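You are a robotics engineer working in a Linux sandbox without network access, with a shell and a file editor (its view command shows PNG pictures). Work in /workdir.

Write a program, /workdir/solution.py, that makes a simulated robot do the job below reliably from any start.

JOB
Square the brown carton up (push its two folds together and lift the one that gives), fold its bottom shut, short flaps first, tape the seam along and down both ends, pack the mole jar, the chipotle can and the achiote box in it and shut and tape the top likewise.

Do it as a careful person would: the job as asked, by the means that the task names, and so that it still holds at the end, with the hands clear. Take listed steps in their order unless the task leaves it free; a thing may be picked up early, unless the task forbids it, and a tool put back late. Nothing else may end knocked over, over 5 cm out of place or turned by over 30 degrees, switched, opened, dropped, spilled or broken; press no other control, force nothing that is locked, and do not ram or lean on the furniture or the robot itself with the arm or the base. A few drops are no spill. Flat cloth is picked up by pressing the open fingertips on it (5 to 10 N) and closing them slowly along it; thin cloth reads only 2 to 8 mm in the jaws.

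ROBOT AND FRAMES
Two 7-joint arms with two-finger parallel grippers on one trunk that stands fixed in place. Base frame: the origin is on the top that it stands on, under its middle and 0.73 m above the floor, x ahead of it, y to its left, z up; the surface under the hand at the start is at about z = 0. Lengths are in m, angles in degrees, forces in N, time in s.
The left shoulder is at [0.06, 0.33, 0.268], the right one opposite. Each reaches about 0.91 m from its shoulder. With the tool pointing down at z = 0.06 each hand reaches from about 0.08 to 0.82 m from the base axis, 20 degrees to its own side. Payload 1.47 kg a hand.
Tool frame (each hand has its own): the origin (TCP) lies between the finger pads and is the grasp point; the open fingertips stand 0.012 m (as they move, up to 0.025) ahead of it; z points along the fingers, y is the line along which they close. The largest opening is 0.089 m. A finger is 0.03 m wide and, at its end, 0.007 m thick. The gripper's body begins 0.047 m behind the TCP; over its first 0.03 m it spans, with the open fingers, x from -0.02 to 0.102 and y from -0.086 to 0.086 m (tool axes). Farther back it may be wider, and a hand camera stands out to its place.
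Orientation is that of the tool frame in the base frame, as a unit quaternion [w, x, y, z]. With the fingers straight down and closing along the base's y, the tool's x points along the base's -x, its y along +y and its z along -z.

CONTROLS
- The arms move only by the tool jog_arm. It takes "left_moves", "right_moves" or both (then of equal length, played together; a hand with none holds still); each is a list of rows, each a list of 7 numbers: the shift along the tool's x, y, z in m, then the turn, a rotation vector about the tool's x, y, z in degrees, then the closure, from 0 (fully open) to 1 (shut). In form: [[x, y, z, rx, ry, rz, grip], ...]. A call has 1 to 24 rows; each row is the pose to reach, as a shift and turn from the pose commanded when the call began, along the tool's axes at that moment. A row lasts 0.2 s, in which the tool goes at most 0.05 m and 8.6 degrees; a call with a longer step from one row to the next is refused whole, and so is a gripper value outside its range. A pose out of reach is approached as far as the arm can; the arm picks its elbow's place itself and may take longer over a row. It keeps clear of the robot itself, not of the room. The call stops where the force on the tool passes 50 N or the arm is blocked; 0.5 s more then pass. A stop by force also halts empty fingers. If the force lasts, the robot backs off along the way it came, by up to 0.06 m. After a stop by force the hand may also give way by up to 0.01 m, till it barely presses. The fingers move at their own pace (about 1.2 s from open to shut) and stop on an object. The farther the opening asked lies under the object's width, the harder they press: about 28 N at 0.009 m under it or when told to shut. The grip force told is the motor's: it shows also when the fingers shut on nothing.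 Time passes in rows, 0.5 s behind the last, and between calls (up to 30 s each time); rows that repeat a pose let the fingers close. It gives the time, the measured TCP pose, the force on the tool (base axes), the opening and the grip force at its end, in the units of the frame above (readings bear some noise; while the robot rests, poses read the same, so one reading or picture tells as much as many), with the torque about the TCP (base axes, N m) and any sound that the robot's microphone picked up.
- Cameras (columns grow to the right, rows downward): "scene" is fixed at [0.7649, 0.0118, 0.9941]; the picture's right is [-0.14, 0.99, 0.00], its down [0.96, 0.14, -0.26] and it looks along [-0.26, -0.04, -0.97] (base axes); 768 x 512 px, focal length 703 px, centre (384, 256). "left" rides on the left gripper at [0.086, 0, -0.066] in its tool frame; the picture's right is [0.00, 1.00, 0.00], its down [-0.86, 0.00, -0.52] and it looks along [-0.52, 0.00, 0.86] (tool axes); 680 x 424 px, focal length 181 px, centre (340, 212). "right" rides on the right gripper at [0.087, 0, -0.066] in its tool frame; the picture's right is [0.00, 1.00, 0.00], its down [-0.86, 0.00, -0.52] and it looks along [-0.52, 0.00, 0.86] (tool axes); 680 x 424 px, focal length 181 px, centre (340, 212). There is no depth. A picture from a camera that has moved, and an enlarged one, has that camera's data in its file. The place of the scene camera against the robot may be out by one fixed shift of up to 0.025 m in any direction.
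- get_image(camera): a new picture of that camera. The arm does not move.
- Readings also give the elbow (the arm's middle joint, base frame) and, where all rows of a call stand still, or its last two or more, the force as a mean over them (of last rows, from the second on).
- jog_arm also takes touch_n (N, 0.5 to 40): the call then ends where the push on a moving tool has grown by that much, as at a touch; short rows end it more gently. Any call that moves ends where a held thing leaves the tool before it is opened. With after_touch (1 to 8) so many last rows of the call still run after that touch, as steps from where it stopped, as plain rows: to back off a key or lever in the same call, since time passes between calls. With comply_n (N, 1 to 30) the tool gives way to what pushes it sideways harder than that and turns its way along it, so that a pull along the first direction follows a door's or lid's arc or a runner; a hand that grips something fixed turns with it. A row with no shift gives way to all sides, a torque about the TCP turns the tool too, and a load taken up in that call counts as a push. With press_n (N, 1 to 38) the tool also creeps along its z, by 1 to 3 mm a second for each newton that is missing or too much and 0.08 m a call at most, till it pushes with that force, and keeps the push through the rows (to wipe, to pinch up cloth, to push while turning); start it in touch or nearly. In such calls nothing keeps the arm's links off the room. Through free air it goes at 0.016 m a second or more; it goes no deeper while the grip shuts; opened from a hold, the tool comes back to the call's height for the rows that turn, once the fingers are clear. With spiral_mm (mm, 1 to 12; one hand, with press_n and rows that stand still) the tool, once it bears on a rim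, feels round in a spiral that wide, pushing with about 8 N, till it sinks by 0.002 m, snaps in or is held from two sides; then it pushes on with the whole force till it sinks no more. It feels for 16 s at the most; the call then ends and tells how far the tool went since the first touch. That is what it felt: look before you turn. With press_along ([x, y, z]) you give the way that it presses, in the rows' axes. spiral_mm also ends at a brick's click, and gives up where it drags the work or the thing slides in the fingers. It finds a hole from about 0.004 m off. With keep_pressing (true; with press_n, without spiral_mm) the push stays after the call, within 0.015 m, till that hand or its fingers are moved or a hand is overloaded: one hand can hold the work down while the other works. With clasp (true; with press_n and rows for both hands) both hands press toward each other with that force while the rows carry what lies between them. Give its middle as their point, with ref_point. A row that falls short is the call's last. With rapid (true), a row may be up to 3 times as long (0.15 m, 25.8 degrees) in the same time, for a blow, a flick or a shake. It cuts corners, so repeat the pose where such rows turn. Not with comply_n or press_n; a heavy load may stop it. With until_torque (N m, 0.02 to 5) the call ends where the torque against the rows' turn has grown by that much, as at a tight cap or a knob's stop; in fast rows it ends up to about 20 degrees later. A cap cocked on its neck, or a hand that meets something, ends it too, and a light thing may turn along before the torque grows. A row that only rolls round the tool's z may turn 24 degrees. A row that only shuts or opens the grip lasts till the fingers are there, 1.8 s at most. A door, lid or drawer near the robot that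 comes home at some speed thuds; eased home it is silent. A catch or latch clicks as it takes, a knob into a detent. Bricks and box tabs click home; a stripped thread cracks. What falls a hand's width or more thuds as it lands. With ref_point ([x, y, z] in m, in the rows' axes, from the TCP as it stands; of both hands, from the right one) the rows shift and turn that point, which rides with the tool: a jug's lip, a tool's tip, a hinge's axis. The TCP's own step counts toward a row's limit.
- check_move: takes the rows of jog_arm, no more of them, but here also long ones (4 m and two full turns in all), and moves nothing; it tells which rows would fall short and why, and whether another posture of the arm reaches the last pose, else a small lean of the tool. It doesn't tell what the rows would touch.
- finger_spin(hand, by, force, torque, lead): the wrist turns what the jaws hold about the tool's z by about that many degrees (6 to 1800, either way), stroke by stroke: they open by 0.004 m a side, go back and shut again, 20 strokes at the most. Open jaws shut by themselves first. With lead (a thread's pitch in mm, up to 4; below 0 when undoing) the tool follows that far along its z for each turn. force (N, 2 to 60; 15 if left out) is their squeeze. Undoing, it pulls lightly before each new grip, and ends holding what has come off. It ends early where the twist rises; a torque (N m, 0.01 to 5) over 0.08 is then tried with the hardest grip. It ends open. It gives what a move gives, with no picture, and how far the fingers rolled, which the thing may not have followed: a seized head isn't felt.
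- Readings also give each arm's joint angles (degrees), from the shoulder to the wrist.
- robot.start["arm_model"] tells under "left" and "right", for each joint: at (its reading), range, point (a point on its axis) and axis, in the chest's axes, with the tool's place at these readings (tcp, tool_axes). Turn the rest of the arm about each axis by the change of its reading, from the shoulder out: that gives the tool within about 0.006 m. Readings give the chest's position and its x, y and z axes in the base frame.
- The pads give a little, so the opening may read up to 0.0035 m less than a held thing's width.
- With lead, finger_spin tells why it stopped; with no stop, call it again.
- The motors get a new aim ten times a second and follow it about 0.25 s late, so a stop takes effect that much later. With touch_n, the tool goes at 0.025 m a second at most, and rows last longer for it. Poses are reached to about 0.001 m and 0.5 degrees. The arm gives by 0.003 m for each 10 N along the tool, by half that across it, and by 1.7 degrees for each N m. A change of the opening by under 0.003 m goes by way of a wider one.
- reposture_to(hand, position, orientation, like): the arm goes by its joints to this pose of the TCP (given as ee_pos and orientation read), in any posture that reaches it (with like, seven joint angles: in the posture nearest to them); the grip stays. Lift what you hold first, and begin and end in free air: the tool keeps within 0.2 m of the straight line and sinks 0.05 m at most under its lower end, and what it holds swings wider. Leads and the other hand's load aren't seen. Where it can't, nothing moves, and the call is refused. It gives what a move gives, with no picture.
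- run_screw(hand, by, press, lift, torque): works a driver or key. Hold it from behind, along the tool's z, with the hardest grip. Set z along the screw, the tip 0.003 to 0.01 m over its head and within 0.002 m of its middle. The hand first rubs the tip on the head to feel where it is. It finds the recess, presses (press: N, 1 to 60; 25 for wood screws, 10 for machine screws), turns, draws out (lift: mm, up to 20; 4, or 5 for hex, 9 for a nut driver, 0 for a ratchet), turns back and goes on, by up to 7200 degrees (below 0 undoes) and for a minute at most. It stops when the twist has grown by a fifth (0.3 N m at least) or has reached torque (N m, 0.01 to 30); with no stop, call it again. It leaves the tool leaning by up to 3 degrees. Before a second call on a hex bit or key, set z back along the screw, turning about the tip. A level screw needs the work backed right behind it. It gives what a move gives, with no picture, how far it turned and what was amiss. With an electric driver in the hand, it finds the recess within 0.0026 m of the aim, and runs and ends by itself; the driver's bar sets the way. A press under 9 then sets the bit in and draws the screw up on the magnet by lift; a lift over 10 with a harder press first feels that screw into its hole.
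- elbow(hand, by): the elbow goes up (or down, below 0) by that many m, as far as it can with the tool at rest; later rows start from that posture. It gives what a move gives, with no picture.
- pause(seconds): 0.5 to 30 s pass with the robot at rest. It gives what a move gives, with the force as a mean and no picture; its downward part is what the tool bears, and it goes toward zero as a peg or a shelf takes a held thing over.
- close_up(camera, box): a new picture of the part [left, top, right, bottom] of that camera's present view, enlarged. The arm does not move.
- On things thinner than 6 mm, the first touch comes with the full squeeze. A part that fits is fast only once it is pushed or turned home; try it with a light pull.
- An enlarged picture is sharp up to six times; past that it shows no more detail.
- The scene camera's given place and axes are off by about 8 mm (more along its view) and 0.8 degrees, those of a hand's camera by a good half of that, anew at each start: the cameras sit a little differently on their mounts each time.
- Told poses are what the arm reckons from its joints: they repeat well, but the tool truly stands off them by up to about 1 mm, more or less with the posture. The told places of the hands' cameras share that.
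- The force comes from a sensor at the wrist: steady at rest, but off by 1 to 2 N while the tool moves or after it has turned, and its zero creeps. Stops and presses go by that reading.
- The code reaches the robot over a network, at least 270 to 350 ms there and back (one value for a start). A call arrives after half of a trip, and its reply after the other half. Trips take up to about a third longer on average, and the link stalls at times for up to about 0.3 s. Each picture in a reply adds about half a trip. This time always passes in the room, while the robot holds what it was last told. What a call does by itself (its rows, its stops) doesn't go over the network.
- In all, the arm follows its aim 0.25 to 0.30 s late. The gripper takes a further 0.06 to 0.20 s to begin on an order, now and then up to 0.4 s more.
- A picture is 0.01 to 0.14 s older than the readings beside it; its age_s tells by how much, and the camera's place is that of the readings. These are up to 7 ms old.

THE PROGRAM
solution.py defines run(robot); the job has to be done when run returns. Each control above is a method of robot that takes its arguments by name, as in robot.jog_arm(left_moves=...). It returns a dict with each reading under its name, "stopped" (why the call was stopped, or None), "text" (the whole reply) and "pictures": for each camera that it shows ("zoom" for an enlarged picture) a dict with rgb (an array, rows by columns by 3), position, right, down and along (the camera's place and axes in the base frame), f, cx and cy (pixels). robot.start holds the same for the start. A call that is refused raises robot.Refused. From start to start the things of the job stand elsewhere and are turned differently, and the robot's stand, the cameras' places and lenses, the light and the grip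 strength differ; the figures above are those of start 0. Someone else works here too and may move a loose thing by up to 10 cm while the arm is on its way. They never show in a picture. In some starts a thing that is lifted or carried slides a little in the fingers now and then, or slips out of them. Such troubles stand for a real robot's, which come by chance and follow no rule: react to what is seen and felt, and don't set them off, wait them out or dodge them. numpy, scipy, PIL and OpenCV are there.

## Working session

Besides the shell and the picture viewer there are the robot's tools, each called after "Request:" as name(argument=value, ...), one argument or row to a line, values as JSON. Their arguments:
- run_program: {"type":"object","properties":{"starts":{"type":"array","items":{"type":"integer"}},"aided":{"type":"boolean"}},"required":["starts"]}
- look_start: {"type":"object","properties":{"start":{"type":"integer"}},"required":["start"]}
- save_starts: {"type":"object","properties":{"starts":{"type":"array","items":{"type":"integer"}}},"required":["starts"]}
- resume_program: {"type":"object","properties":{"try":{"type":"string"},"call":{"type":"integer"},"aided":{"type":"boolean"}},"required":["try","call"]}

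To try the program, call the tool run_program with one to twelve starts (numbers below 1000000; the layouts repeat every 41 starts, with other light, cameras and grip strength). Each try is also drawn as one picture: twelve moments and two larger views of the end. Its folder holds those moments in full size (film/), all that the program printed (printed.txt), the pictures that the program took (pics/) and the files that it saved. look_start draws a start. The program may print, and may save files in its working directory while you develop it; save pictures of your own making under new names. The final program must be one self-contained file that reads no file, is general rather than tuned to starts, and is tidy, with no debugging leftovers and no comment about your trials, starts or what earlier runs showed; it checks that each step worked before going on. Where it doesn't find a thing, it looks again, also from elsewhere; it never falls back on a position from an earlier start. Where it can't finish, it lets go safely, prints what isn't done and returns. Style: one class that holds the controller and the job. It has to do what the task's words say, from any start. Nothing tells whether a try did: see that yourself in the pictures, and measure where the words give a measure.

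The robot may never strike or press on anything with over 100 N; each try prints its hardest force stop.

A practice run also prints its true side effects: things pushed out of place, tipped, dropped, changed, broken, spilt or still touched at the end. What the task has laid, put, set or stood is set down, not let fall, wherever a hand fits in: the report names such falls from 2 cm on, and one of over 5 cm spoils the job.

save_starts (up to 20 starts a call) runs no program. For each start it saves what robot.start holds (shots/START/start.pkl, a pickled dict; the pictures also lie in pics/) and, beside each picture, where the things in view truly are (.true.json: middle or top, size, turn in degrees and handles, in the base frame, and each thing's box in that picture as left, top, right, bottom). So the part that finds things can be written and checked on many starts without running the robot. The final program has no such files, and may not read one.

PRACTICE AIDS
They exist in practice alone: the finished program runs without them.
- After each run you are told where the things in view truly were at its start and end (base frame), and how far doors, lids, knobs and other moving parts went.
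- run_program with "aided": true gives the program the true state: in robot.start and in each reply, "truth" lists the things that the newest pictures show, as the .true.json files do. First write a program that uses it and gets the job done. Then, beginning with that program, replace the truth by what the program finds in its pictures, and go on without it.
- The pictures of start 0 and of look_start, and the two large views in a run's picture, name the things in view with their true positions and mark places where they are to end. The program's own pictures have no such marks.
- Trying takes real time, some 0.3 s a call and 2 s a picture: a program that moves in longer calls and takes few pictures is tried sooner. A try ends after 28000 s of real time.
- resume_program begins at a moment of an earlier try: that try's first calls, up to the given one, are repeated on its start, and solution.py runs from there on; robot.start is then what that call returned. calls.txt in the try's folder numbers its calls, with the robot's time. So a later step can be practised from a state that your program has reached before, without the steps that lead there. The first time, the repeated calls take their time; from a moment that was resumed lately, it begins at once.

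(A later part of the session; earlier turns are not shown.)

```bash
cd /workdir && sleep 400; awk '/^[0-9]+:/{s=$1} /TROUBLE|astray|place/{print s,$0}' /tmp/dry.txt | cut -c1-260; grep -c cpu /tmp/dry.txt
```

```text
0:    [10] right leaflet gap -0.003 ball 3 slack 20 haste 18 [ 9 73 -37 50 63 145 108]; TROUBLE the right arm would hit something ['tip_over', 'carry', 'move', 'guard']
17:    [1] reach 0.06 left leaflet gap 0.034 ball 1 slack 4 haste 13 [ 35 -31 -33 177 136 -12 -69]; reach -9.0 right no posture; TROUBLE the right arm has no room to work ['square', 'raise_walls', 'approach', 'reach']
18:    [0] route [-86 10 43 94 -7 79 138] [ 6 0 15 115 0 65 21] [0.049 0.085] 123 200; TROUBLE there is no free way for the left arm ['survey', 'stand_back', 'reach', 'route']
30:    [1] astray right [ 0.015 -0.002 0.007] [-16.811 55.945 13.658 29.451 12.419 105.513 69.526] spot [ 0.647 -0.065]
30:    [13] reach -9.0 left no posture; TROUBLE the left arm has no room to work ['pack', 'pick', 'approach', 'reach']
35
```

```bash
cd /workdir && sleep 45; cut -c1-230 /tmp/dry.txt
```

```text
0: cpu 23 spot [ 0.513 -0.104]
   [10] right leaflet gap -0.003 ball 3 slack 20 haste 18 [ 9 73 -37 50 63 145 108]; TROUBLE the right arm would hit something ['tip_over', 'carry', 'move', 'guard']
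1: cpu 25 spot [ 0.515 -0.029]
2: cpu 18 spot [ 0.539 -0.006]
3: cpu 20 spot [ 0.535 -0.004]
4: cpu 25 spot [ 0.52 -0.029]
5: cpu 24 spot [ 0.517 -0.036]
6: cpu 24 spot [ 0.508 -0.061]
7: cpu 21 spot [0.556 0 ]
8: cpu 24 spot [ 0.535 -0.009]
9: cpu 23 spot [ 0.489 -0.06 ]
10: cpu 28 spot [ 0.509 -0.059]
11: cpu 23 spot [ 0.6 -0.083]
12: cpu 23 spot [ 0.543 -0.061]
13: cpu 30 spot [ 0.508 -0.063]
14: cpu 23 spot [0.524 0 ]
15: cpu 25 spot [ 0.493 -0.087]
16: cpu 41 spot [0.554 0.003]
17: cpu 3
   [1] reach 0.06 left leaflet gap 0.034 ball 1 slack 4 haste 13 [ 35 -31 -33 177 136 -12 -69]; reach -9.0 right no posture; TROUBLE the right arm has no room to work ['square', 'raise_walls', 'approach', 'reach']
18: cpu 4
   [0] route [-86 10 43 94 -7 79 138] [ 6 0 15 115 0 65 21] [0.049 0.085] 123 200; TROUBLE there is no free way for the left arm ['survey', 'stand_back', 'reach', 'route']
19: cpu 27 spot [ 0.449 -0.12 ]
20: cpu 16 spot [0.521 0.021]
21: cpu 20 spot [ 0.574 -0.007]
22: cpu 19 spot [0.524 0 ]
23: cpu 20 spot [ 0.616 -0.013]
24: cpu 18 spot [ 0.511 -0.09 ]
25: cpu 16 spot [0.53 0.004]
26: cpu 27 spot [ 0.54 -0.034]
27: cpu 17 spot [0.538 0 ]
28: cpu 23 spot [ 0.525 -0.004]
29: cpu 30 spot [ 0.577 -0.025]
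30: cpu 43
   [1] astray right [ 0.015 -0.002 0.007] [-16.811 55.945 13.658 29.451 12.419 105.513 69.526] spot [ 0.647 -0.065]
   [13] reach -9.0 left no posture; TROUBLE the left arm has no room to work ['pack', 'pick', 'approach', 'reach']
31: cpu 25 spot [ 0.511 -0.067]
32: cpu 25 spot [ 0.534 -0.013]
33: cpu 24 spot [ 0.514 -0.03 ]
34: cpu 19 spot [ 0.536 -0.006]
35: cpu 31 spot [ 0.505 -0.06 ]
   [18] route [17 53 3 52 12 83 61] [-51 -28 91 137 38 31 147] [0.031 0.034] 131 157; TROUBLE there is no free way for the left arm ['turn_round', 'set_for', 'swivel', 'carry', 'approach', 'reach', 'route']
36: cpu 41 spot [0.568 0.028]
37: cpu 26 spot [0.541 0 ]
38: cpu 0
   [1] reach -0.42 right leaflet gap -0.016 ball 14 slack 61 haste 4 [ -3 30 26 91 -14 63 36]; TROUBLE the right arm has no room to work ['square', 'make_room', 'approach', 'reach']
```

```bash
cd /workdir && python3 - <<'E'
import re
p='src/c_motion.py'; s=open(p).read()
s=s.replace('''    def route(self, hand, goal):
        """Postures by which an arm gets to a goal through free air."""''','''    def route(self, hand, goal, margin=0.03):
        """Postures by which an arm gets to a goal through free air, with this margin or, failing that, a smaller one."""''')
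s=s.replace("need = np.minimum(0.03, np","need = np.minimum(margin, np")
s=s.replace("for attempt in range(1500):","for attempt in range(int(4.5 / margin)):")
s=s.replace('''        print("route", start.round(), goal.round(), ends''','''        if margin > 0.005:
            return self.route(hand, goal, margin / 2)
        print("route", start.round(), goal.round(), ends''')
open(p,'w').write(s)
E
cat > /tmp/t.py <<'E'
import sys; sys.path.insert(0,'/workdir/dev')
import dry,numpy as np
ns,d=dry.make(0)
S=d.steps()
for t,f in S[:10]: f()
print(d.pose['carton'],d.pose['leaflet'])
pl=d.plan
def plan(hand,path,avoid=None,tries=160):
    m,t=pl(hand,path,avoid,tries)
    if tries==160 and hand=='right': print(m); print(t.round())
    return m,t
d.plan=plan
j=d.robot.jog_arm
def jog(**k):
    r=j(**k); print('J',np.round(r['right_joint angles'])); return r
d.robot.jog_arm=jog
S[10][1]()
E
python3 /tmp/t.py 2>&1 | grep -v '^  File\|^    '
```

```text
[  0.512  -0.091 -95.   ] [  0.341  -0.038 -12.   ]
0.7452746321692529
[[  62.  -21.  -63.  147.   19.   32.   76.]
 [  71.  -18.  -71.  148.   25.   28.   70.]
 [  84.  -15.  -83.  148.   33.   25.   64.]
 [  90.  -14.  -84.  148.   35.   23.   65.]
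 [  85.  -14.  -79.  148.   34.   24.   67.]
 [  88.   -5.  -85.  139.   36.   44.   71.]
 [ 110.  -13. -107.  130.   21.   53.   86.]
 [ 118.  -22. -115.  121.   13.   65.   97.]
 [ 126.  -30. -120.  111.    9.   76.  106.]
 [ 132.  -39. -125.  100.    7.   86.  113.]
 [ 138.  -47. -129.   90.    7.   96.  119.]
 [ 143.  -55. -132.   80.    7.  105.  125.]
 [ 148.  -64. -135.   69.    9.  114.  131.]
 [ 153.  -74. -137.   56.   12.  123.  137.]
 [ 153.  -75. -137.   56.   12.  123.  136.]
 [ 152.  -75. -138.   54.   10.  126.  135.]
 [ 150.  -73. -137.   55.   12.  127.  136.]
 [ 149.  -70. -136.   55.   13.  129.  138.]]
J [ 62. -21. -63. 147.  19.  32.  76.]
J [ 62. -21. -63. 147.  19.  32.  76.]
J [ 85. -16. -83. 149.  32.  24.  65.]
J [ 90. -15. -85. 148.  34.  22.  66.]
J [ 59. -19. -61. 147.  22.  33.  73.]
right leaflet gap -0.003 ball 3 slack 20 haste 18 [  9.  73. -37.  50.  63. 145. 108.]
Traceback (most recent call last):
Trouble: the right arm would hit something
```

```bash
cd /workdir && python3 - <<'E'
p='src/a_geom.py'; s=open(p).read()
s=s.replace('''        """Degrees left to the nearest joint limit, or to a stretched elbow."""
        return np.minimum(np.minimum(q - self.range[0], self.range[1] - q).min(-1), q[..., 3] - 30)''','''        """Degrees left to the nearest joint limit, to a stretched elbow or to a locked shoulder."""
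        return np.minimum.reduce([np.minimum(q - self.range[0], self.range[1] - q).min(-1), q[..., 3] - 30,
                                  np.hypot(q[..., 1], np.abs(q[..., 2]) - 90) - 5])''')
open(p,'w').write(s)
E
tail -3 /tmp/dry.txt; cat > /tmp/t.py <<'E'
import sys; sys.path.insert(0,'/workdir/dev')
import dry,numpy as np,tab
ns=dry.load()
for s in (30,17,38): print(s,dry.true(ns,s)); print(list(tab.truth(s)))
E
python3 /tmp/t.py; python3 mont.py 3 640 shots/30/pics/000_scene.png shots/17/pics/000_scene.png shots/38/pics/000_scene.png
```

```text
   [1] reach -0.42 right leaflet gap -0.016 ball 14 slack 61 haste 4 [ -3 30 26 91 -14 63 36]; TROUBLE the right arm has no room to work ['square', 'make_room', 'approach', 'reach']
39: cpu 26 spot [ 0.491 -0.113]
40: cpu 21 spot [0.538 0 ]
30 {'carton': array([ 0.679, -0.122, 98.   ]), 'leaflet': array([ 0.478, -0.117, 10.   ]), 'mole jar': array([ 0.611,  0.219, 88.   ]), 'chipotle can': array([ 0.704,  0.199, 70.   ]), 'achiote box': array([ 0.797,  0.179, 82.   ]), 'tape gun': array([  0.5 ,  -0.47, 180.  ])}
['mole jar', 'brown carton inside', 'chipotle can', 'achiote box', 'kitchen scale tare button', 'kitchen scale', 'dial', 'kitchen timer', 'carton leaflet', 'white plate', 'brown carton back top flap', 'brown carton front top flap']
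17 {'carton': array([  0.447,   0.247, 156.   ]), 'leaflet': array([ 0.26 ,  0.109, 47.   ]), 'tape gun': array([   0.747,    0.106, -130.   ]), 'tray': array([ 0.232,  0.537, 51.   ]), 'mole jar': array([  0.292,   0.611, -29.   ]), 'chipotle can': array([  0.232,   0.537, -47.   ]), 'achiote box': array([  0.171,   0.464, -35.   ])}
['mole jar', 'brown carton inside', 'chipotle can', 'achiote box', 'dial', 'kitchen timer', 'brown carton left top flap', 'brown carton front top flap', 'carton leaflet', 'red tape gun', 'brown carton left wall', 'aluminum tray', 'left drawer', 'brown carton back top flap', 'white plate', 'brown carton right top flap']
38 {'carton': array([ 0.628, -0.122, 81.   ]), 'leaflet': array([ 0.451, -0.016, 58.   ]), 'tape gun': array([  0.714,  -0.501, 166.   ]), 'tray': array([  0.447,   0.26 , 221.   ]), 'mole jar': array([  0.375,   0.198, 141.   ]), 'chipotle can': array([  0.447,   0.26 , 123.   ]), 'achiote box': array([  0.519,   0.322, 135.   ])}
['mole jar', 'brown carton inside', 'chipotle can', 'achiote box', 'carton leaflet', 'brown carton left top flap', 'brown carton front top flap', 'aluminum tray', 'brown carton back top flap', 'brown carton left wall', 'brown carton back wall', 'brown carton left bottom flap', 'brown carton front bottom flap', 'brown carton right bottom flap', 'red tape gun', 'brown carton back bottom flap']
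```

View /tmp/m.png

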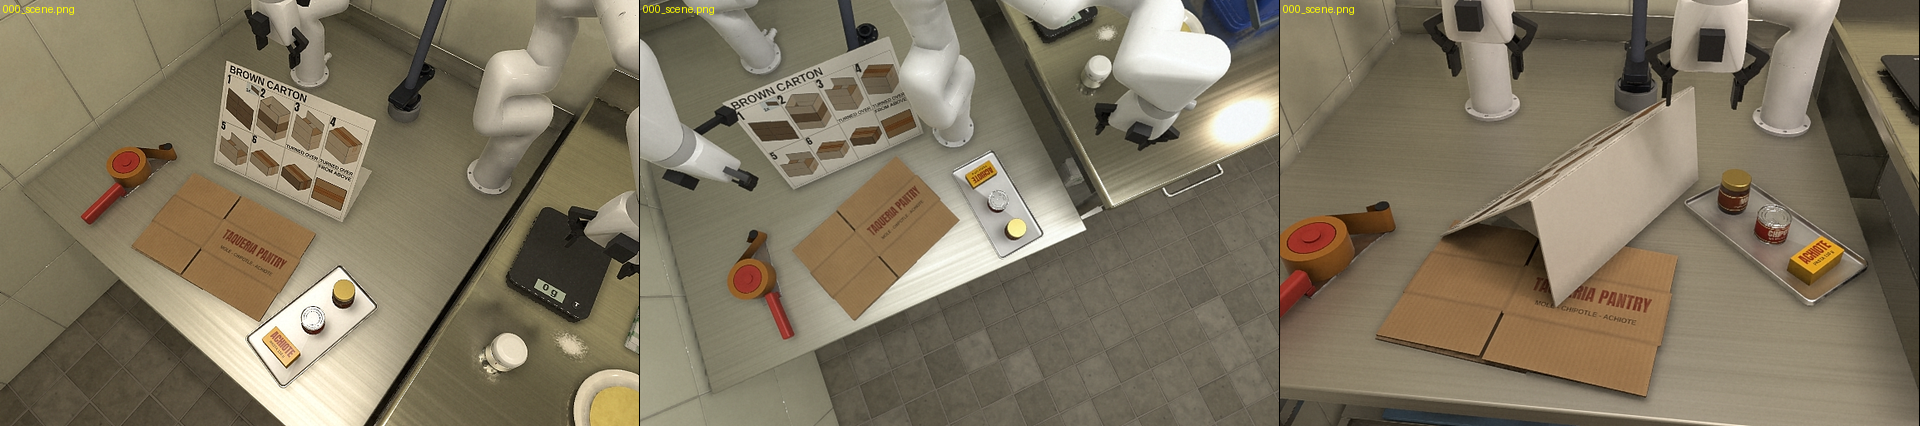

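```bash
cd /workdir && python3 dev/dry.py 0,18,35,27 && ./go.sh 0 19
```

```text
0: cpu 37 spot [ 0.513 -0.104]
   [18] reach 0.37 left leaflet gap 0.029 ball 14 slack 12 haste 18 [ 48 -1 -3 139 7 27 163]; reach 0.3 left leaflet gap 0.020 ball 13 slack 23 haste 15 [-50 -31 98 129 48 39 152]
18: cpu 26 spot [ 0.541 -0.003]
35: cpu 29 spot [ 0.505 -0.06 ]
27: cpu 17 spot [0.538 0 ]
```

Request:
run_program(
  starts=[27,1,2,3],
  aided=true,
)

```text
start 27: the program ran to its end; ended at 1140 s after 615 calls; force stops 0; side effects: none; picture: runs/039_start27/film.png
truly, at the start (base frame, m): mole jar middle [0.476, 0.28, 0.038], turned -104.0 degrees; brown carton inside top [0.575, -0.16, 0.089], turned 90.0 degrees; chipotle can middle [0.389, 0.319, 0.027], turned -122.0 degrees; achiote box middle [0.302, 0.358, 0.019], turned -110.0 degrees; carton leaflet middle [0.22, -0.075, 0.133], turned 90.0 degrees; brown carton left top flap middle [0.44, -0.195, 0.009], turned to 0.0 degrees (shut 90.0, open 0.0); brown carton front top flap middle [0.436, -0.16, 0.002], turned to 0.0 degrees (shut 90.0, open 0.0); brown carton back top flap middle [0.436, 0.01, 0.012], turned to 0.0 degrees (shut 90.0, open 0.0); brown carton left wall middle [0.53, -0.195, 0.009], turned to 2.0 degrees (shut 90.0, open 0.0); aluminum tray middle [0.389, 0.319, 0.007], turned -114.0 degrees; brown carton back wall middle [0.53, 0.01, 0.012], turned to 178.0 degrees (shut 90.0, open 0.0); brown carton left bottom flap middle [0.62, -0.195, 0.009], turned to 0.0 degrees (shut 90.0, open 0.0); brown carton front bottom flap middle [0.624, -0.16, 0.002], turned to 0.0 degrees (shut 90.0, open 0.0); brown carton back bottom flap middle [0.624, 0.01, 0.012], turned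 to 0.0 degrees (shut 90.0, open 0.0); red tape gun middle [0.511, -0.415, 0.029], turned -180.0 degrees
truly, at the end (base frame, m): brown carton middle [0.49, -0.043, 0.052], turned 117.0 degrees; brown carton left top flap middle [0.601, -0.071, 0.099], turned to 90.2 degrees (shut 90.0, open 0.0); brown carton left wall middle [0.622, -0.109, 0.052], turned to 88.3 degrees (shut 90.0, open 0.0); brown carton right top flap middle [0.531, 0.069, 0.099], turned to 90.9 degrees (shut 90.0, open 0.0); brown carton front top flap middle [0.528, -0.023, 0.103], turned to 90.2 degrees (shut 90.0, open 0.0); brown carton right wall middle [0.51, 0.107, 0.052], turned to 88.3 degrees (shut 90.0, open 0.0); brown carton back top flap middle [0.604, 0.021, 0.103], turned to 90.1 degrees (shut 90.0, open 0.0); brown carton back wall middle [0.642, 0.041, 0.052], turned to 91.7 degrees (shut 90.0, open 0.0); aluminum tray middle [0.389, 0.319, 0.007], turned -114.0 degrees; red tape gun middle [0.512, -0.425, 0.029], turned -176.0 degrees; carton leaflet middle [0.22, -0.075, 0.133], turned 90.0 degrees
truly, parts that move: brown carton left top flap turns from 90 (shut) to 0 (open) degrees: 0 at the start, 0 to 148.5 on the way, 90.2 at the end; brown carton front top flap turns from 90 (shut) to 0 (open) degrees: 0 at the start, -0.5 to 90.2 on the way, 90.2 at the end; brown carton back top flap turns from 90 (shut) to 0 (open) degrees: 0 at the start, -1.5 to 90.3 on the way, 90.1 at the end; brown carton left wall turns from 90 (shut) to 0 (open) degrees: 2 at the start, 2 to 135.1 on the way, 88.3 at the end; brown carton back wall turns from 90 (shut) to 0 (open) degrees: 178 at the start, 45 to 178 on the way, 91.7 at the end; brown carton left bottom flap turns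 from 90 (shut) to 0 (open) degrees: 0 at the start, 0 to 150.2 on the way, 89.7 at the end; brown carton front bottom flap turns from 90 (shut) to 0 (open) degrees: 0 at the start, 0 to 90.3 on the way, 90 at the end; brown carton back bottom flap turns from 90 (shut) to 0 (open) degrees: 0 at the start, 0 to 90.3 on the way, 90 at the end
lf of the top seam call 456 t=877
 see carton 0.564 0.003 -59 q0.97 err -0 2 4.4
 see gun 0.604 -0.400 183 q0.73 err 1 -0 1.0
gun 0.0221 [ 0.2 -0.1 -3.9] [0.1, -0.29, 0.0]
refused right 0 [ -8.  18.   6. 122. -42. -56.  32.] it found no way there; nothing moved
wall [ 1.9 -3.6 -0.2] [-1.4 -0.4 10.1] 0.0221 ['rip']
wall [ 1.5 -3.8 -0.5] [-1.2 -0.4 10. ] 0.0221 ['rip', 'rip']
wall [ 2.1 -3.7 -0.8] [-1.6 -0.4  9.9] 0.0221 ['rip', 'rip', 'rip']
top [-0.2 -0.5  6.3] ['rip', 'rip', 'rip', 'rip'] [ 0.     0.    -0.005]
top [ 0.7 -0.6  6.8] ['rip', 'rip', 'rip', 'rip', 'rip']
halt in row 3 (left hand): the held thing left the tool; the commanded pose is now the measured o
top [0.4 0.1 6.9] ['rip', 'rip', 'rip', 'rip', 'rip', 'rip', 'rip']
top [ 0.  -0.2  6.7] ['rip', 'rip', 'rip', 'rip', 'rip', 'rip', 'rip', 'rip']
off ['rip', 'rip', 'rip', 'rip', 'rip', 'rip', 'rip', 'rip', 'snap']
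 see carton 0.565 0.001 -62 q0.92 err 1 -1 0.6
tape [45 43 48 66 64 63 61 58 54 53]
== 18 turn the carton round call 501 t=955
 see carton 0.565 0.002 -63 q0.87 err 1 0 -0.1
clasp [(10, 0), (10, 0)] [-4.9 10.9  2.4] [ 3.5 -8.4 -1.7]
  carried 88.3 Bt=90 Ft=90 Lt=90 Rt=91 F [ 7.9  6.3 -1.6] [-10.1  -5.9   4.5]
 see carton 0.566 0.003 -135 q0.89 err -0 -0 0.6
clasp [(10, 0), (10, 0)] [-10.1   7.7   3.6] [ 8.2 -6.1 -3. ]
  carried 88.3 Bt=90 Ft=90 Lt=90 Rt=91 F [ 7.7  8.1 -0.4] [-10.   -7.6   6. ]
 see carton 0.567 0.001 -226 q0.88 err 0 0 -0.8
clasp [(10, 0), (10, 0)] [-8.   9.2  4.1] [ 6.2 -7.8 -1.5]
  carried 88.3 Bt=90 Ft=90 Lt=90 Rt=91 F [-4.6 10.6  2.3] [ 2.7 -8.4 -0.8]
== 19 tape the second half of the top seam call 553 t=1047
 see carton 0.565 0.001 -243 q0.91 err -1 2 -0.7
 see gun 0.604 -0.401 184 q0.73 err 2 -1 0.8
gun 0.0221 [ 0.3  0.  -5. ] [0.06, -0.27, 0.0]
refused right 0 [-16.  14.  16. 129. -33. -55.  24.] it found no way there; nothing moved
wall [ 2.  -4.6  0.3] [-1.9  1.1  9.6] 0.0221 ['rip']
wall [ 1.9 -4.8 -0.4] [-2.   0.9  9.9] 0.0221 ['rip', 'rip']
wall [ 2.5 -4.5  0.3] [-2.   1.   9.9] 0.0221 ['rip', 'rip', 'rip']
top [-0.2 -0.8  6.6] ['rip', 'rip', 'rip', 'rip'] [ 0.     0.    -0.005]
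top [-0.1 -1.8  7. ] ['rip', 'rip', 'rip', 'rip', 'rip']
top [ 0.1 -1.   7.2] ['rip', 'rip', 'rip', 'rip', 'rip', 'rip', 'rip']
top [ 0.  -1.3  7.1] ['rip', 'rip', 'rip', 'rip', 'rip', 'rip', 'rip', 'rip']
off ['rip', 'rip', 'rip', 'rip', 'rip', 'rip', 'rip', 'rip', 'snap']
 see carton 0.567 -0.003 -242 q0.91 err 1 -2 0.6
tape [43 43 45 66 65 67 66 64 63 62]
== 20  call 603 t=1138

start 1: the program ran to its end; ended at 1115 s after 626 calls; force stops 0; side effects: none; picture: runs/039_start1/film.png
truly, at the start (base frame, m): mole jar middle [0.484, 0.3, 0.038], turned -92.0 degrees; brown carton inside top [0.584, -0.143, 0.089], turned 78.0 degrees; chipotle can middle [0.391, 0.319, 0.027], turned -110.0 degrees; achiote box middle [0.298, 0.338, 0.019], turned -98.0 degrees; brown carton left top flap middle [0.446, -0.149, 0.009], turned to 0.0 degrees (shut 90.0, open 0.0); brown carton front top flap middle [0.449, -0.114, 0.002], turned to 0.0 degrees (shut 90.0, open 0.0); brown carton left wall middle [0.534, -0.168, 0.009], turned to 2.0 degrees (shut 90.0, open 0.0); carton leaflet middle [0.216, -0.048, 0.133], turned 93.0 degrees; aluminum tray middle [0.391, 0.319, 0.007], turned -102.0 degrees; brown carton left bottom flap middle [0.621, -0.187, 0.009], turned to 0.0 degrees (shut 90.0, open 0.0); brown carton right top flap middle [0.496, 0.086, 0.005], turned to -0.0 degrees (shut 90.0, open 0.0); brown carton back top flap middle [0.485, 0.052, 0.012], turned to 0.0 degrees (shut 90.0, open 0.0); brown carton front bottom flap middle [0.633, -0.153, 0.002], turned to 0.0 degrees (shut 90.0, open 0.0); brown carton back wall middle [0.576, 0.032, 0.012], turned to 178.0 degrees (shut 90.0, open 0.0); red tape gun middle [0.523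, -0.396, 0.029], turned 171.0 degrees; brown carton right wall middle [0.584, 0.067, 0.005], turned to 2.0 degrees (shut 90.0, open 0.0)
truly, at the end (base frame, m): brown carton middle [0.483, -0.042, 0.052], turned 117.0 degrees; brown carton left top flap middle [0.593, -0.07, 0.099], turned to 90.7 degrees (shut 90.0, open 0.0); brown carton left wall middle [0.615, -0.108, 0.052], turned to 87.8 degrees (shut 90.0, open 0.0); brown carton right top flap middle [0.523, 0.071, 0.099], turned to 90.0 degrees (shut 90.0, open 0.0); brown carton front top flap middle [0.521, -0.023, 0.103], turned to 90.2 degrees (shut 90.0, open 0.0); brown carton right wall middle [0.502, 0.108, 0.052], turned to 87.8 degrees (shut 90.0, open 0.0); brown carton back top flap middle [0.596, 0.023, 0.103], turned to 90.2 degrees (shut 90.0, open 0.0); brown carton back wall middle [0.634, 0.043, 0.052], turned to 92.2 degrees (shut 90.0, open 0.0); aluminum tray middle [0.391, 0.319, 0.007], turned -102.0 degrees; red tape gun middle [0.524, -0.401, 0.029], turned 171.0 degrees; carton leaflet middle [0.216, -0.048, 0.133], turned 93.0 degrees
truly, parts that move: brown carton left top flap turns from 90 (shut) to 0 (open) degrees: 0 at the start, 0 to 149.4 on the way, 90.7 at the end; brown carton front top flap turns from 90 (shut) to 0 (open) degrees: 0 at the start, -0.4 to 90.3 on the way, 90.2 at the end; brown carton left wall turns from 90 (shut) to 0 (open) degrees: 2 at the start, 2 to 135.1 on the way, 87.8 at the end; brown carton left bottom flap turns from 90 (shut) to 0 (open) degrees: 0 at the start, 0 to 149.8 on the way, 89.7 at the end; brown carton right top flap turns from 90 (shut) to 0 (open) degrees: -0 at the start, -0 to 147.8 on the way, 90 at the end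; brown carton back top flap turns from 90 (shut) to 0 (open) degrees: 0 at the start, -2 to 90.3 on the way, 90.2 at the end; brown carton front bottom flap turns from 90 (shut) to 0 (open) degrees: 0 at the start, 0 to 90.3 on the way, 90 at the end; brown carton back wall turns from 90 (shut) to 0 (open) degrees: 178 at the start, 45 to 178 on the way, 92.2 at the end
 0 [-10.  17.   8. 124. -42. -57.  31.] it found no way there; nothing moved
wall [ 2.2 -3.4 -0.5] [-3.2  0.4 11.9] 0.0221 ['rip']
wall [ 2.1 -3.3 -0.8] [-3.   0.6 11.8] 0.0221 ['rip', 'rip']
wall [ 2.1 -3.8 -0.4] [-3.   0.5 11.7] 0.0221 ['rip', 'rip', 'rip']
top [ 0.2 -0.4  6.5] ['rip', 'rip', 'rip', 'rip'] [ 0.     0.    -0.009]
top [ 0.5 -0.6  7.5] ['rip', 'rip', 'rip', 'rip', 'rip']
halt in row 3 (left hand): the held thing left the tool; the commanded pose is now the measured o
top [ 0.5 -0.7  7.3] ['rip', 'rip', 'rip', 'rip', 'rip', 'rip']
top [ 0.2 -0.9  8.1] ['rip', 'rip', 'rip', 'rip', 'rip', 'rip', 'rip', 'rip']
off ['rip', 'rip', 'rip', 'rip', 'rip', 'rip', 'rip', 'rip', 'snap']
 see carton 0.557 0.001 -62 q0.84 err -0 -1 0.2
tape [48 41 45 70 66 67 68 67 68 69]
== 18 turn the carton round call 514 t=934
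 see carton 0.556 0.002 -62 q0.83 err -1 -0 -0.2
clasp [(10, 0), (10, 0)] [-4.   9.9  1.9] [ 3.9 -9.4 -1.2]
  carried 87.9 Bt=90 Ft=90 Lt=91 Rt=90 F [ 9.2  6.7 -1.6] [-10.7  -6.6   7.3]
 see carton 0.557 0.002 -135 q0.86 err 0 0 0.6
clasp [(10, 0), (10, 0)] [-9.6  6.7  3.2] [ 7.7 -5.9 -2.3]
  carried 87.9 Bt=90 Ft=90 Lt=91 Rt=90 F [ 8.9  8.4 -1.3] [-8.9 -7.9  7.1]
halt in row 4 (right hand): the held thing left the tool; the commanded pose is now the measured 
 see carton 0.556 0.002 -225 q0.86 err -1 0 -0.1
clasp [(10, 0), (10, 0)] [-7.9  8.5  3.3] [ 6.  -8.3 -1.6]
  carried 87.9 Bt=90 Ft=90 Lt=91 Rt=90 F [-3.2  9.6  2.1] [ 2.1 -8.7 -0.3]
== 19 tape the second half of the top seam call 564 t=1022
 see carton 0.556 0.003 -244 q0.92 err -2 2 -1.0
 see gun 0.614 -0.399 171 q0.79 err -2 -1 -0.2
gun 0.0221 [ 0.9 -0.7 -4.1] [0.09, -0.23, 0.0]
refused right 0 [-20.  12.  22. 132. -31. -56.  22.] it found no way there; nothing moved
wall [ 1.8 -3.5 -1. ] [-3.3  3.7 12.6] 0.0221 ['rip']
wall [ 2.5 -4.2  0.2] [-3.2  3.9 12.7] 0.0221 ['rip', 'rip']
wall [ 2.3 -4.1  0.1] [-3.4  3.5 12.4] 0.0221 ['rip', 'rip', 'rip']
top [-0.1 -0.8  6.7] ['rip', 'rip', 'rip', 'rip'] [ 0.     0.    -0.009]
top [ 0.2 -1.   6.8] ['rip', 'rip', 'rip', 'rip', 'rip']
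halt in row 3 (left hand): the held thing left the tool; the commanded pose is now the measured o
top [ 0.1 -0.7  8.1] ['rip', 'rip', 'rip', 'rip', 'rip', 'rip']
top [ 0.3 -0.8  6.6] ['rip', 'rip', 'rip', 'rip', 'rip', 'rip', 'rip', 'rip']
off ['rip', 'rip', 'rip', 'rip', 'rip', 'rip', 'rip', 'rip', 'snap']
 see carton 0.558 -0.001 -243 q0.84 err -0 -1 -0.5
tape [47 42 46 79 71 69 67 69 69 67]
== 20  call 618 t=1113

start 2: the program ran to its end; ended at 1093 s after 573 calls; force stops 0; side effects: pantry box back top is still touched; pantry box front top is still touched; picture: runs/039_start2/film.png
truly, at the start (base frame, m): brown carton middle [0.541, -0.18, 0.002], turned 93.0 degrees; mole jar middle [0.406, 0.332, 0.038], turned 85.0 degrees; brown carton inside top [0.585, -0.178, 0.089], turned 93.0 degrees; chipotle can middle [0.498, 0.308, 0.027], turned 67.0 degrees; achiote box middle [0.589, 0.283, 0.019], turned 79.0 degrees; carton leaflet middle [0.239, -0.087, 0.133], turned 85.0 degrees; brown carton back top flap middle [0.439, -0.015, 0.012], turned to 0.0 degrees (shut 90.0, open 0.0); brown carton left top flap middle [0.453, -0.219, 0.009], turned to 0.0 degrees (shut 90.0, open 0.0); brown carton front top flap middle [0.447, -0.185, 0.002], turned to 0.0 degrees (shut 90.0, open 0.0); brown carton back wall middle [0.533, -0.01, 0.012], turned to 178.0 degrees (shut 90.0, open 0.0); aluminum tray middle [0.498, 0.308, 0.007], turned 75.0 degrees; brown carton left wall middle [0.543, -0.215, 0.009], turned to 2.0 degrees (shut 90.0, open 0.0); brown carton back bottom flap middle [0.626, -0.006, 0.012], turned to 0.0 degrees (shut 90.0, open 0.0); brown carton left bottom flap middle [0.632, -0.211, 0.009], turned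 to 0.0 degrees (shut 90.0, open 0.0); brown carton front bottom flap middle [0.635, -0.175, 0.002], turned to 0.0 degrees (shut 90.0, open 0.0)
truly, at the end (base frame, m): brown carton middle [0.495, -0.054, 0.052], turned 120.0 degrees; brown carton back top flap middle [0.605, 0.017, 0.103], turned to 90.1 degrees (shut 90.0, open 0.0); brown carton front top flap middle [0.532, -0.032, 0.103], turned to 90.1 degrees (shut 90.0, open 0.0); brown carton back wall middle [0.642, 0.039, 0.052], turned to 92.0 degrees (shut 90.0, open 0.0); brown carton left top flap middle [0.607, -0.076, 0.098], turned to 91.3 degrees (shut 90.0, open 0.0); brown carton left wall middle [0.63, -0.113, 0.052], turned to 88.0 degrees (shut 90.0, open 0.0); red tape gun middle [0.586, -0.408, 0.029], turned -157.0 degrees; aluminum tray middle [0.498, 0.308, 0.007], turned 75.0 degrees; carton leaflet middle [0.239, -0.087, 0.133], turned 85.0 degrees
truly, parts that move: brown carton back top flap turns from 90 (shut) to 0 (open) degrees: 0 at the start, -1.4 to 90.3 on the way, 90.1 at the end; brown carton left top flap turns from 90 (shut) to 0 (open) degrees: 0 at the start, 0 to 149.9 on the way, 91.3 at the end; brown carton front top flap turns from 90 (shut) to 0 (open) degrees: 0 at the start, -0.2 to 90.2 on the way, 90.1 at the end; brown carton back wall turns from 90 (shut) to 0 (open) degrees: 178 at the start, 45 to 178 on the way, 92 at the end; brown carton left wall turns from 90 (shut) to 0 (open) degrees: 2 at the start, 2 to 135.1 on the way, 88 at the end; brown carton back bottom flap turns from 90 (shut) to 0 (open) degrees: 0 at the start, 0 to 90.3 on the way, 90 at the end; brown carton left bottom flap turns from 90 (shut) to 0 (open) degrees: 0 at the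 start, 0 to 150.7 on the way, 89.7 at the end; brown carton front bottom flap turns from 90 (shut) to 0 (open) degrees: 0 at the start, 0 to 90.2 on the way, 90 at the end
 0.1  4.1]
  shorts 88.0 Bb=90 Fb=90 Lb=90 Lt=62 Rb=90 Rt=63 F [ 0.  -0.1 -0.4] [-0.2  0.6  0.3]
 see carton 0.564 -0.006 -62 q0.90 err -2 -1 0.2
  shorts 88.0 Bb=90 Fb=90 Lb=90 Lt=150 Rb=90 Rt=149 F [ 0.6 -2.6  0.7] [-0.6  2.   0.8]
  shorts 88.0 Bb=90 Fb=90 Lb=90 Lt=92 Rb=90 Rt=91 F [0.1 0.2 0.1] [ 0.1  0.2 -0.5]
== 16 fold the long top flaps call 436 t=849
 see carton 0.565 -0.005 -63 q0.94 err -1 0 -0.4
  longs 88.0 Bt=89 Ft=90 Lb=90 Lt=92 Rb=90 Rt=90 F [-2.3  0.   5.1] [1.9 1.5 5.3]
  held 88.0 Bt=90 Ft=89 Lb=90 Lt=91 Rb=90 Rt=90 F [-1.9  1.8 10.9] [-0.4  0.   0.2]
== 17 tape the first half of the top seam call 458 t=886
 see carton 0.562 -0.011 -55 q0.96 err -4 -6 5.0
 see gun 0.646 -0.433 181 q0.80 err 2 -1 0.1
gun 0.022 [ 0.1  0.2 -4.7] [0.11, -0.3, -0.02]
wall [ 2.  -3.3  0.1] [-1.5  1.4 10.5] 0.022 []
wall [ 1.8 -3.5 -0.7] [-1.5  1.2 10.5] 0.022 []
wall [ 1.9 -3.6 -0.7] [-1.4  1.1 10.3] 0.022 ['rip']
top [ 0.4 -1.   7. ] ['rip', 'rip'] [ 0.     0.    -0.005]
top [ 0.8 -0.9  8.1] ['rip', 'rip', 'rip']
halt in row 3 (left hand): the held thing left the tool; the commanded pose is now the measured o
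top [ 0.2 -0.6  7.1] ['rip', 'rip', 'rip', 'rip', 'rip']
top [ 0.8 -1.1  7.4] ['rip', 'rip', 'rip', 'rip', 'rip', 'rip']
off ['rip', 'rip', 'rip', 'rip', 'rip', 'rip', 'snap']
 see carton 0.567 -0.006 -59 q0.86 err 0 -2 0.6
tape [47 46 46 67 64 62 61 59 54 53]
== 18 turn the carton round call 504 t=967
 see carton 0.567 -0.005 -60 q0.84 err 0 -0 -0.5
clasp [(10, 0), (10, 0)] [-5.1 10.4  3.1] [ 3.8 -9.4 -1.2]
  carried 88.0 Bt=90 Ft=90 Lt=91 Rt=90 F [ 9.5  6.1 -2.4] [-11.8  -6.8   4.3]
 see carton 0.567 -0.005 -135 q0.85 err 0 -1 -0.4
clasp [(10, 0), (10, 0)] [-9.8  7.5  3.7] [ 7.8 -6.8 -2.5]
  carried 88.0 Bt=90 Ft=90 Lt=91 Rt=90 F [ 9.8  7.2 -1.5] [-11.3  -8.9   5.4]
 see carton 0.569 -0.007 -226 q0.80 err 1 -0 -0.8
clasp [(10, 0), (10, 0)] [-7.3  9.6  2.4] [ 5.4 -8.6 -0.9]
  carried 88.0 Bt=90 Ft=90 Lt=91 Rt=90 F [-3.6  9.6  2.7] [ 2.2 -9.8  0.3]
== 19 tape the second half of the top seam call 554 t=1057
 see carton 0.564 -0.006 -239 q0.87 err -4 2 0.7
 see gun 0.643 -0.435 181 q0.79 err 2 1 0.7
gun 0.022 [-0.1 -0.2 -4.9] [0.12, -0.31, -0.01]
swing right [ -7.  20.  -0. 115. -19.  -3.   9.] [ -5.8  19.9  -1.6 114.3 -18.1  -1.9   8.3] stopped (right hand): the held thing left the tool; the commanded pose is now the measured one
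TROUBLE the right arm was stopped on its way ['tape_half', 'lay_strip', 'reach', 'swing', 'swing']
== trouble  call 573 t=1093

start 3: the program ran to its end; ended at 428 s after 241 calls; force stops 0; side effects: pantry box back bottom is still touched; pantry box front bottom is still touched; picture: runs/039_start3/film.png
truly, at the start (base frame, m): mole jar middle [0.374, 0.324, 0.038], turned 89.0 degrees; brown carton inside top [0.536, -0.086, 0.089], turned 85.0 degrees; chipotle can middle [0.467, 0.306, 0.027], turned 71.0 degrees; achiote box middle [0.56, 0.287, 0.019], turned 83.0 degrees; brown carton left top flap middle [0.398, -0.11, 0.009], turned to 0.0 degrees (shut 90.0, open 0.0); brown carton left wall middle [0.488, -0.118, 0.009], turned to 2.0 degrees (shut 90.0, open 0.0); brown carton back top flap middle [0.412, 0.095, 0.012], turned to 0.0 degrees (shut 90.0, open 0.0); brown carton front top flap middle [0.398, -0.075, 0.002], turned to 0.0 degrees (shut 90.0, open 0.0); aluminum tray middle [0.467, 0.306, 0.007], turned 79.0 degrees; brown carton back wall middle [0.506, 0.087, 0.012], turned to 178.0 degrees (shut 90.0, open 0.0); brown carton left bottom flap middle [0.578, -0.125, 0.009], turned to 0.0 degrees (shut 90.0, open 0.0); brown carton front bottom flap middle [0.585, -0.091, 0.002], turned to 0.0 degrees (shut 90.0, open 0.0); carton leaflet middle [0.197, -0.045, 0.133], turned 83.0 degrees; red tape gun middle [0.487, -0.376, 0.029], turned 176.0 degrees; brown carton back bottom flap middle [0.599, 0.079, 0.012], turned to 0.0 degrees (shut 90.0, open 0.0)
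truly, at the end (base frame, m): brown carton middle [0.455, -0.02, 0.136], turned -76.0 degrees; mole jar middle [0.374, 0.324, 0.038], turned 89.0 degrees; brown carton inside top [0.539, 0.001, 0.181], turned -76.0 degrees; chipotle can middle [0.467, 0.306, 0.027], turned 71.0 degrees; achiote box middle [0.56, 0.287, 0.019], turned 83.0 degrees; brown carton left bottom flap middle [0.519, 0.075, 0.183], turned to 90.8 degrees (shut 90.0, open 0.0); brown carton front bottom flap middle [0.496, -0.009, 0.187], turned to 90.2 degrees (shut 90.0, open 0.0); brown carton back bottom flap middle [0.582, 0.008, 0.187], turned to 90.1 degrees (shut 90.0, open 0.0); brown carton left wall middle [0.51, 0.118, 0.136], turned to 88.4 degrees (shut 90.0, open 0.0); red tape gun middle [0.501, -0.365, 0.029], turned 175.0 degrees; brown carton back wall middle [0.624, 0.018, 0.136], turned to 91.6 degrees (shut 90.0, open 0.0); brown carton right bottom flap middle [0.559, -0.077, 0.182], turned to 91.4 degrees (shut 90.0, open 0.0); brown carton left top flap middle [0.51, 0.118, 0.047], turned to -0.0 degrees (shut 90.0, open 0.0); brown carton right wall middle [0.569, -0.119, 0.136], turned to 88.4 degrees (shut 90.0, open 0.0); brown carton front top flap middle [0.454, -0.02, 0.043], turned to -1.0 degrees (shut 90.0, open 0.0); brown carton back top flap middle [0.623, 0.018, 0.043], turned to 1.0 degrees (shut 90.0, open 0.0)
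truly, parts that move: brown carton left top flap turns from 90 (shut) to 0 (open) degrees: 0 at the start, 0 to 0 on the way, -0 at the end; brown carton left wall turns from 90 (shut) to 0 (open) degrees: 2 at the start, 2 to 135.1 on the way, 88.4 at the end; brown carton back top flap turns from 90 (shut) to 0 (open) degrees: 0 at the start, -2.1 to 1 on the way, 1 at the end; brown carton front top flap turns from 90 (shut) to 0 (open) degrees: 0 at the start, -1 to 1.4 on the way, -1 at the end; brown carton back wall turns from 90 (shut) to 0 (open) degrees: 178 at the start, 45 to 178 on the way, 91.6 at the end; brown carton left bottom flap turns from 90 (shut) to 0 (open) degrees: 0 at the start, 0 to 149.3 on the way, 90.8 at the end; brown carton front bottom flap turns from 90 (shut) to 0 (open) degrees: 0 at the start, 0 to 90.3 on the way, 90.2 at the end; brown carton back bottom flap turns from 90 (shut) to 0 (open) degrees: 0 at the start, 0 to 90.3 on the way, 90.1 at the end
b=91 Rb=92 F [-1.3  2.1 10.5] [ 0.1  0.2 -0.2]
== 6 tape the first half of the bottom seam call 123 t=234
 see carton 0.530 -0.003 105 q0.95 err -7 -2 2.3
 see gun 0.580 -0.364 176 q0.78 err -0 1 0.4
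gun 0.0221 [-0.6 -0.2 -4.2] [0.03, -0.32, 0.0]
refused right 0 [ 24.  -7. -16. 150.  -9. -53.  11.] it found no way there; nothing moved
wall [ 0.9 -4.5  0.6] [-0.9  1.8 10.1] 0.0221 ['rip']
wall [ 0.9 -3.8 -0.3] [-0.9  2.1 10.5] 0.0221 ['rip', 'rip']
wall [ 0.8 -4.  -0.5] [-0.8  2.1 10.2] 0.0221 ['rip', 'rip']
top [ 0.1 -0.6  7.4] ['rip', 'rip', 'rip', 'rip'] [ 0.     0.    -0.008]
top [ 0.1 -0.7  7.3] ['rip', 'rip', 'rip', 'rip', 'rip']
halt in row 3 (left hand): the held thing left the tool; the commanded pose is now the measured o
top [ 0.5 -1.   7.9] ['rip', 'rip', 'rip', 'rip', 'rip', 'rip', 'rip']
top [ 0.3 -1.2  7.6] ['rip', 'rip', 'rip', 'rip', 'rip', 'rip', 'rip', 'rip']
off ['rip', 'rip', 'rip', 'rip', 'rip', 'rip', 'rip', 'rip', 'snap']
refused right 1 [ 42.  -1. -16. 111.  30.  16. -20.] it found no way there; nothing moved
swing right [ 42.  -1. -16. 111.  30.  16. -20.] [ 29.2  -1.1  -2.8 111.1  30.1  15.6 -19.9] None
swing right [ 40.  -1. -43. 100.  -1.  81.   0.] [ 12.3  -1.1 -16.  100.3  -0.3  80.2   0. ] None
swing right [ 34.   5. -20. 110.  17.  56.  79.] [ 41.7   5.9 -28.1 110.1  17.9  56.2  79.1] None
 see carton 0.537 -0.001 104 q0.88 err -0 0 0.8
tape [50 55 51 70 62 59 57 60 63 66]
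== 7 turn the carton round call 170 t=311
reach 0.17 right room gap 0.013 ball 10 slack 8 haste 25 [ 91.   8. -81. 122.  38.  43.  60.]
 see carton 0.537 -0.001 103 q0.88 err 0 1 0.4
clasp [(10, 0), (20, 0)] [-3.9 11.1  3.4] [  3.9 -10.7  -0.3]
  carried 88.4 Bb=90 Fb=90 Lb=91 Rb=92 F [ 6.6  8.4 -0.3] [-7.8 -8.2  1.9]
 see carton 0.535 -0.000 46 q0.88 err -2 -0 0.8
clasp [(0, 0), (10, 0)] [-10.    9.    4.6] [10.1 -7.  -1.1]
  carried 88.4 Bb=90 Fb=90 Lb=91 Rb=91 F [8.8 7.4 0.3] [-8.  -8.1  2.9]
 see carton 0.538 -0.001 -45 q0.88 err -0 1 0.1
clasp [(10, 0), (10, 0)] [-10.    7.4   4.7] [ 9.1 -6.7 -0.3]
  carried 88.4 Bb=90 Fb=90 Lb=91 Rb=91 F [-3.9  8.9  1. ] [ 3.7 -9.7  0.1]
== 8 tape the second half of the bottom seam call 222 t=399
 see carton 0.536 0.002 -76 q0.91 err -1 3 -0.0
 see gun 0.579 -0.364 177 q0.78 err -0 1 0.9
halt in row 7 (right hand): the held thing left the tool; the commanded pose is now the measured 
gun 0.0 [-0.4 -0.2 -0.1] [0.01, -0.05, 0.01]
TROUBLE the tape gun has not come up ['tape_half', 'take_gun']
== trouble  call 239 t=428
```

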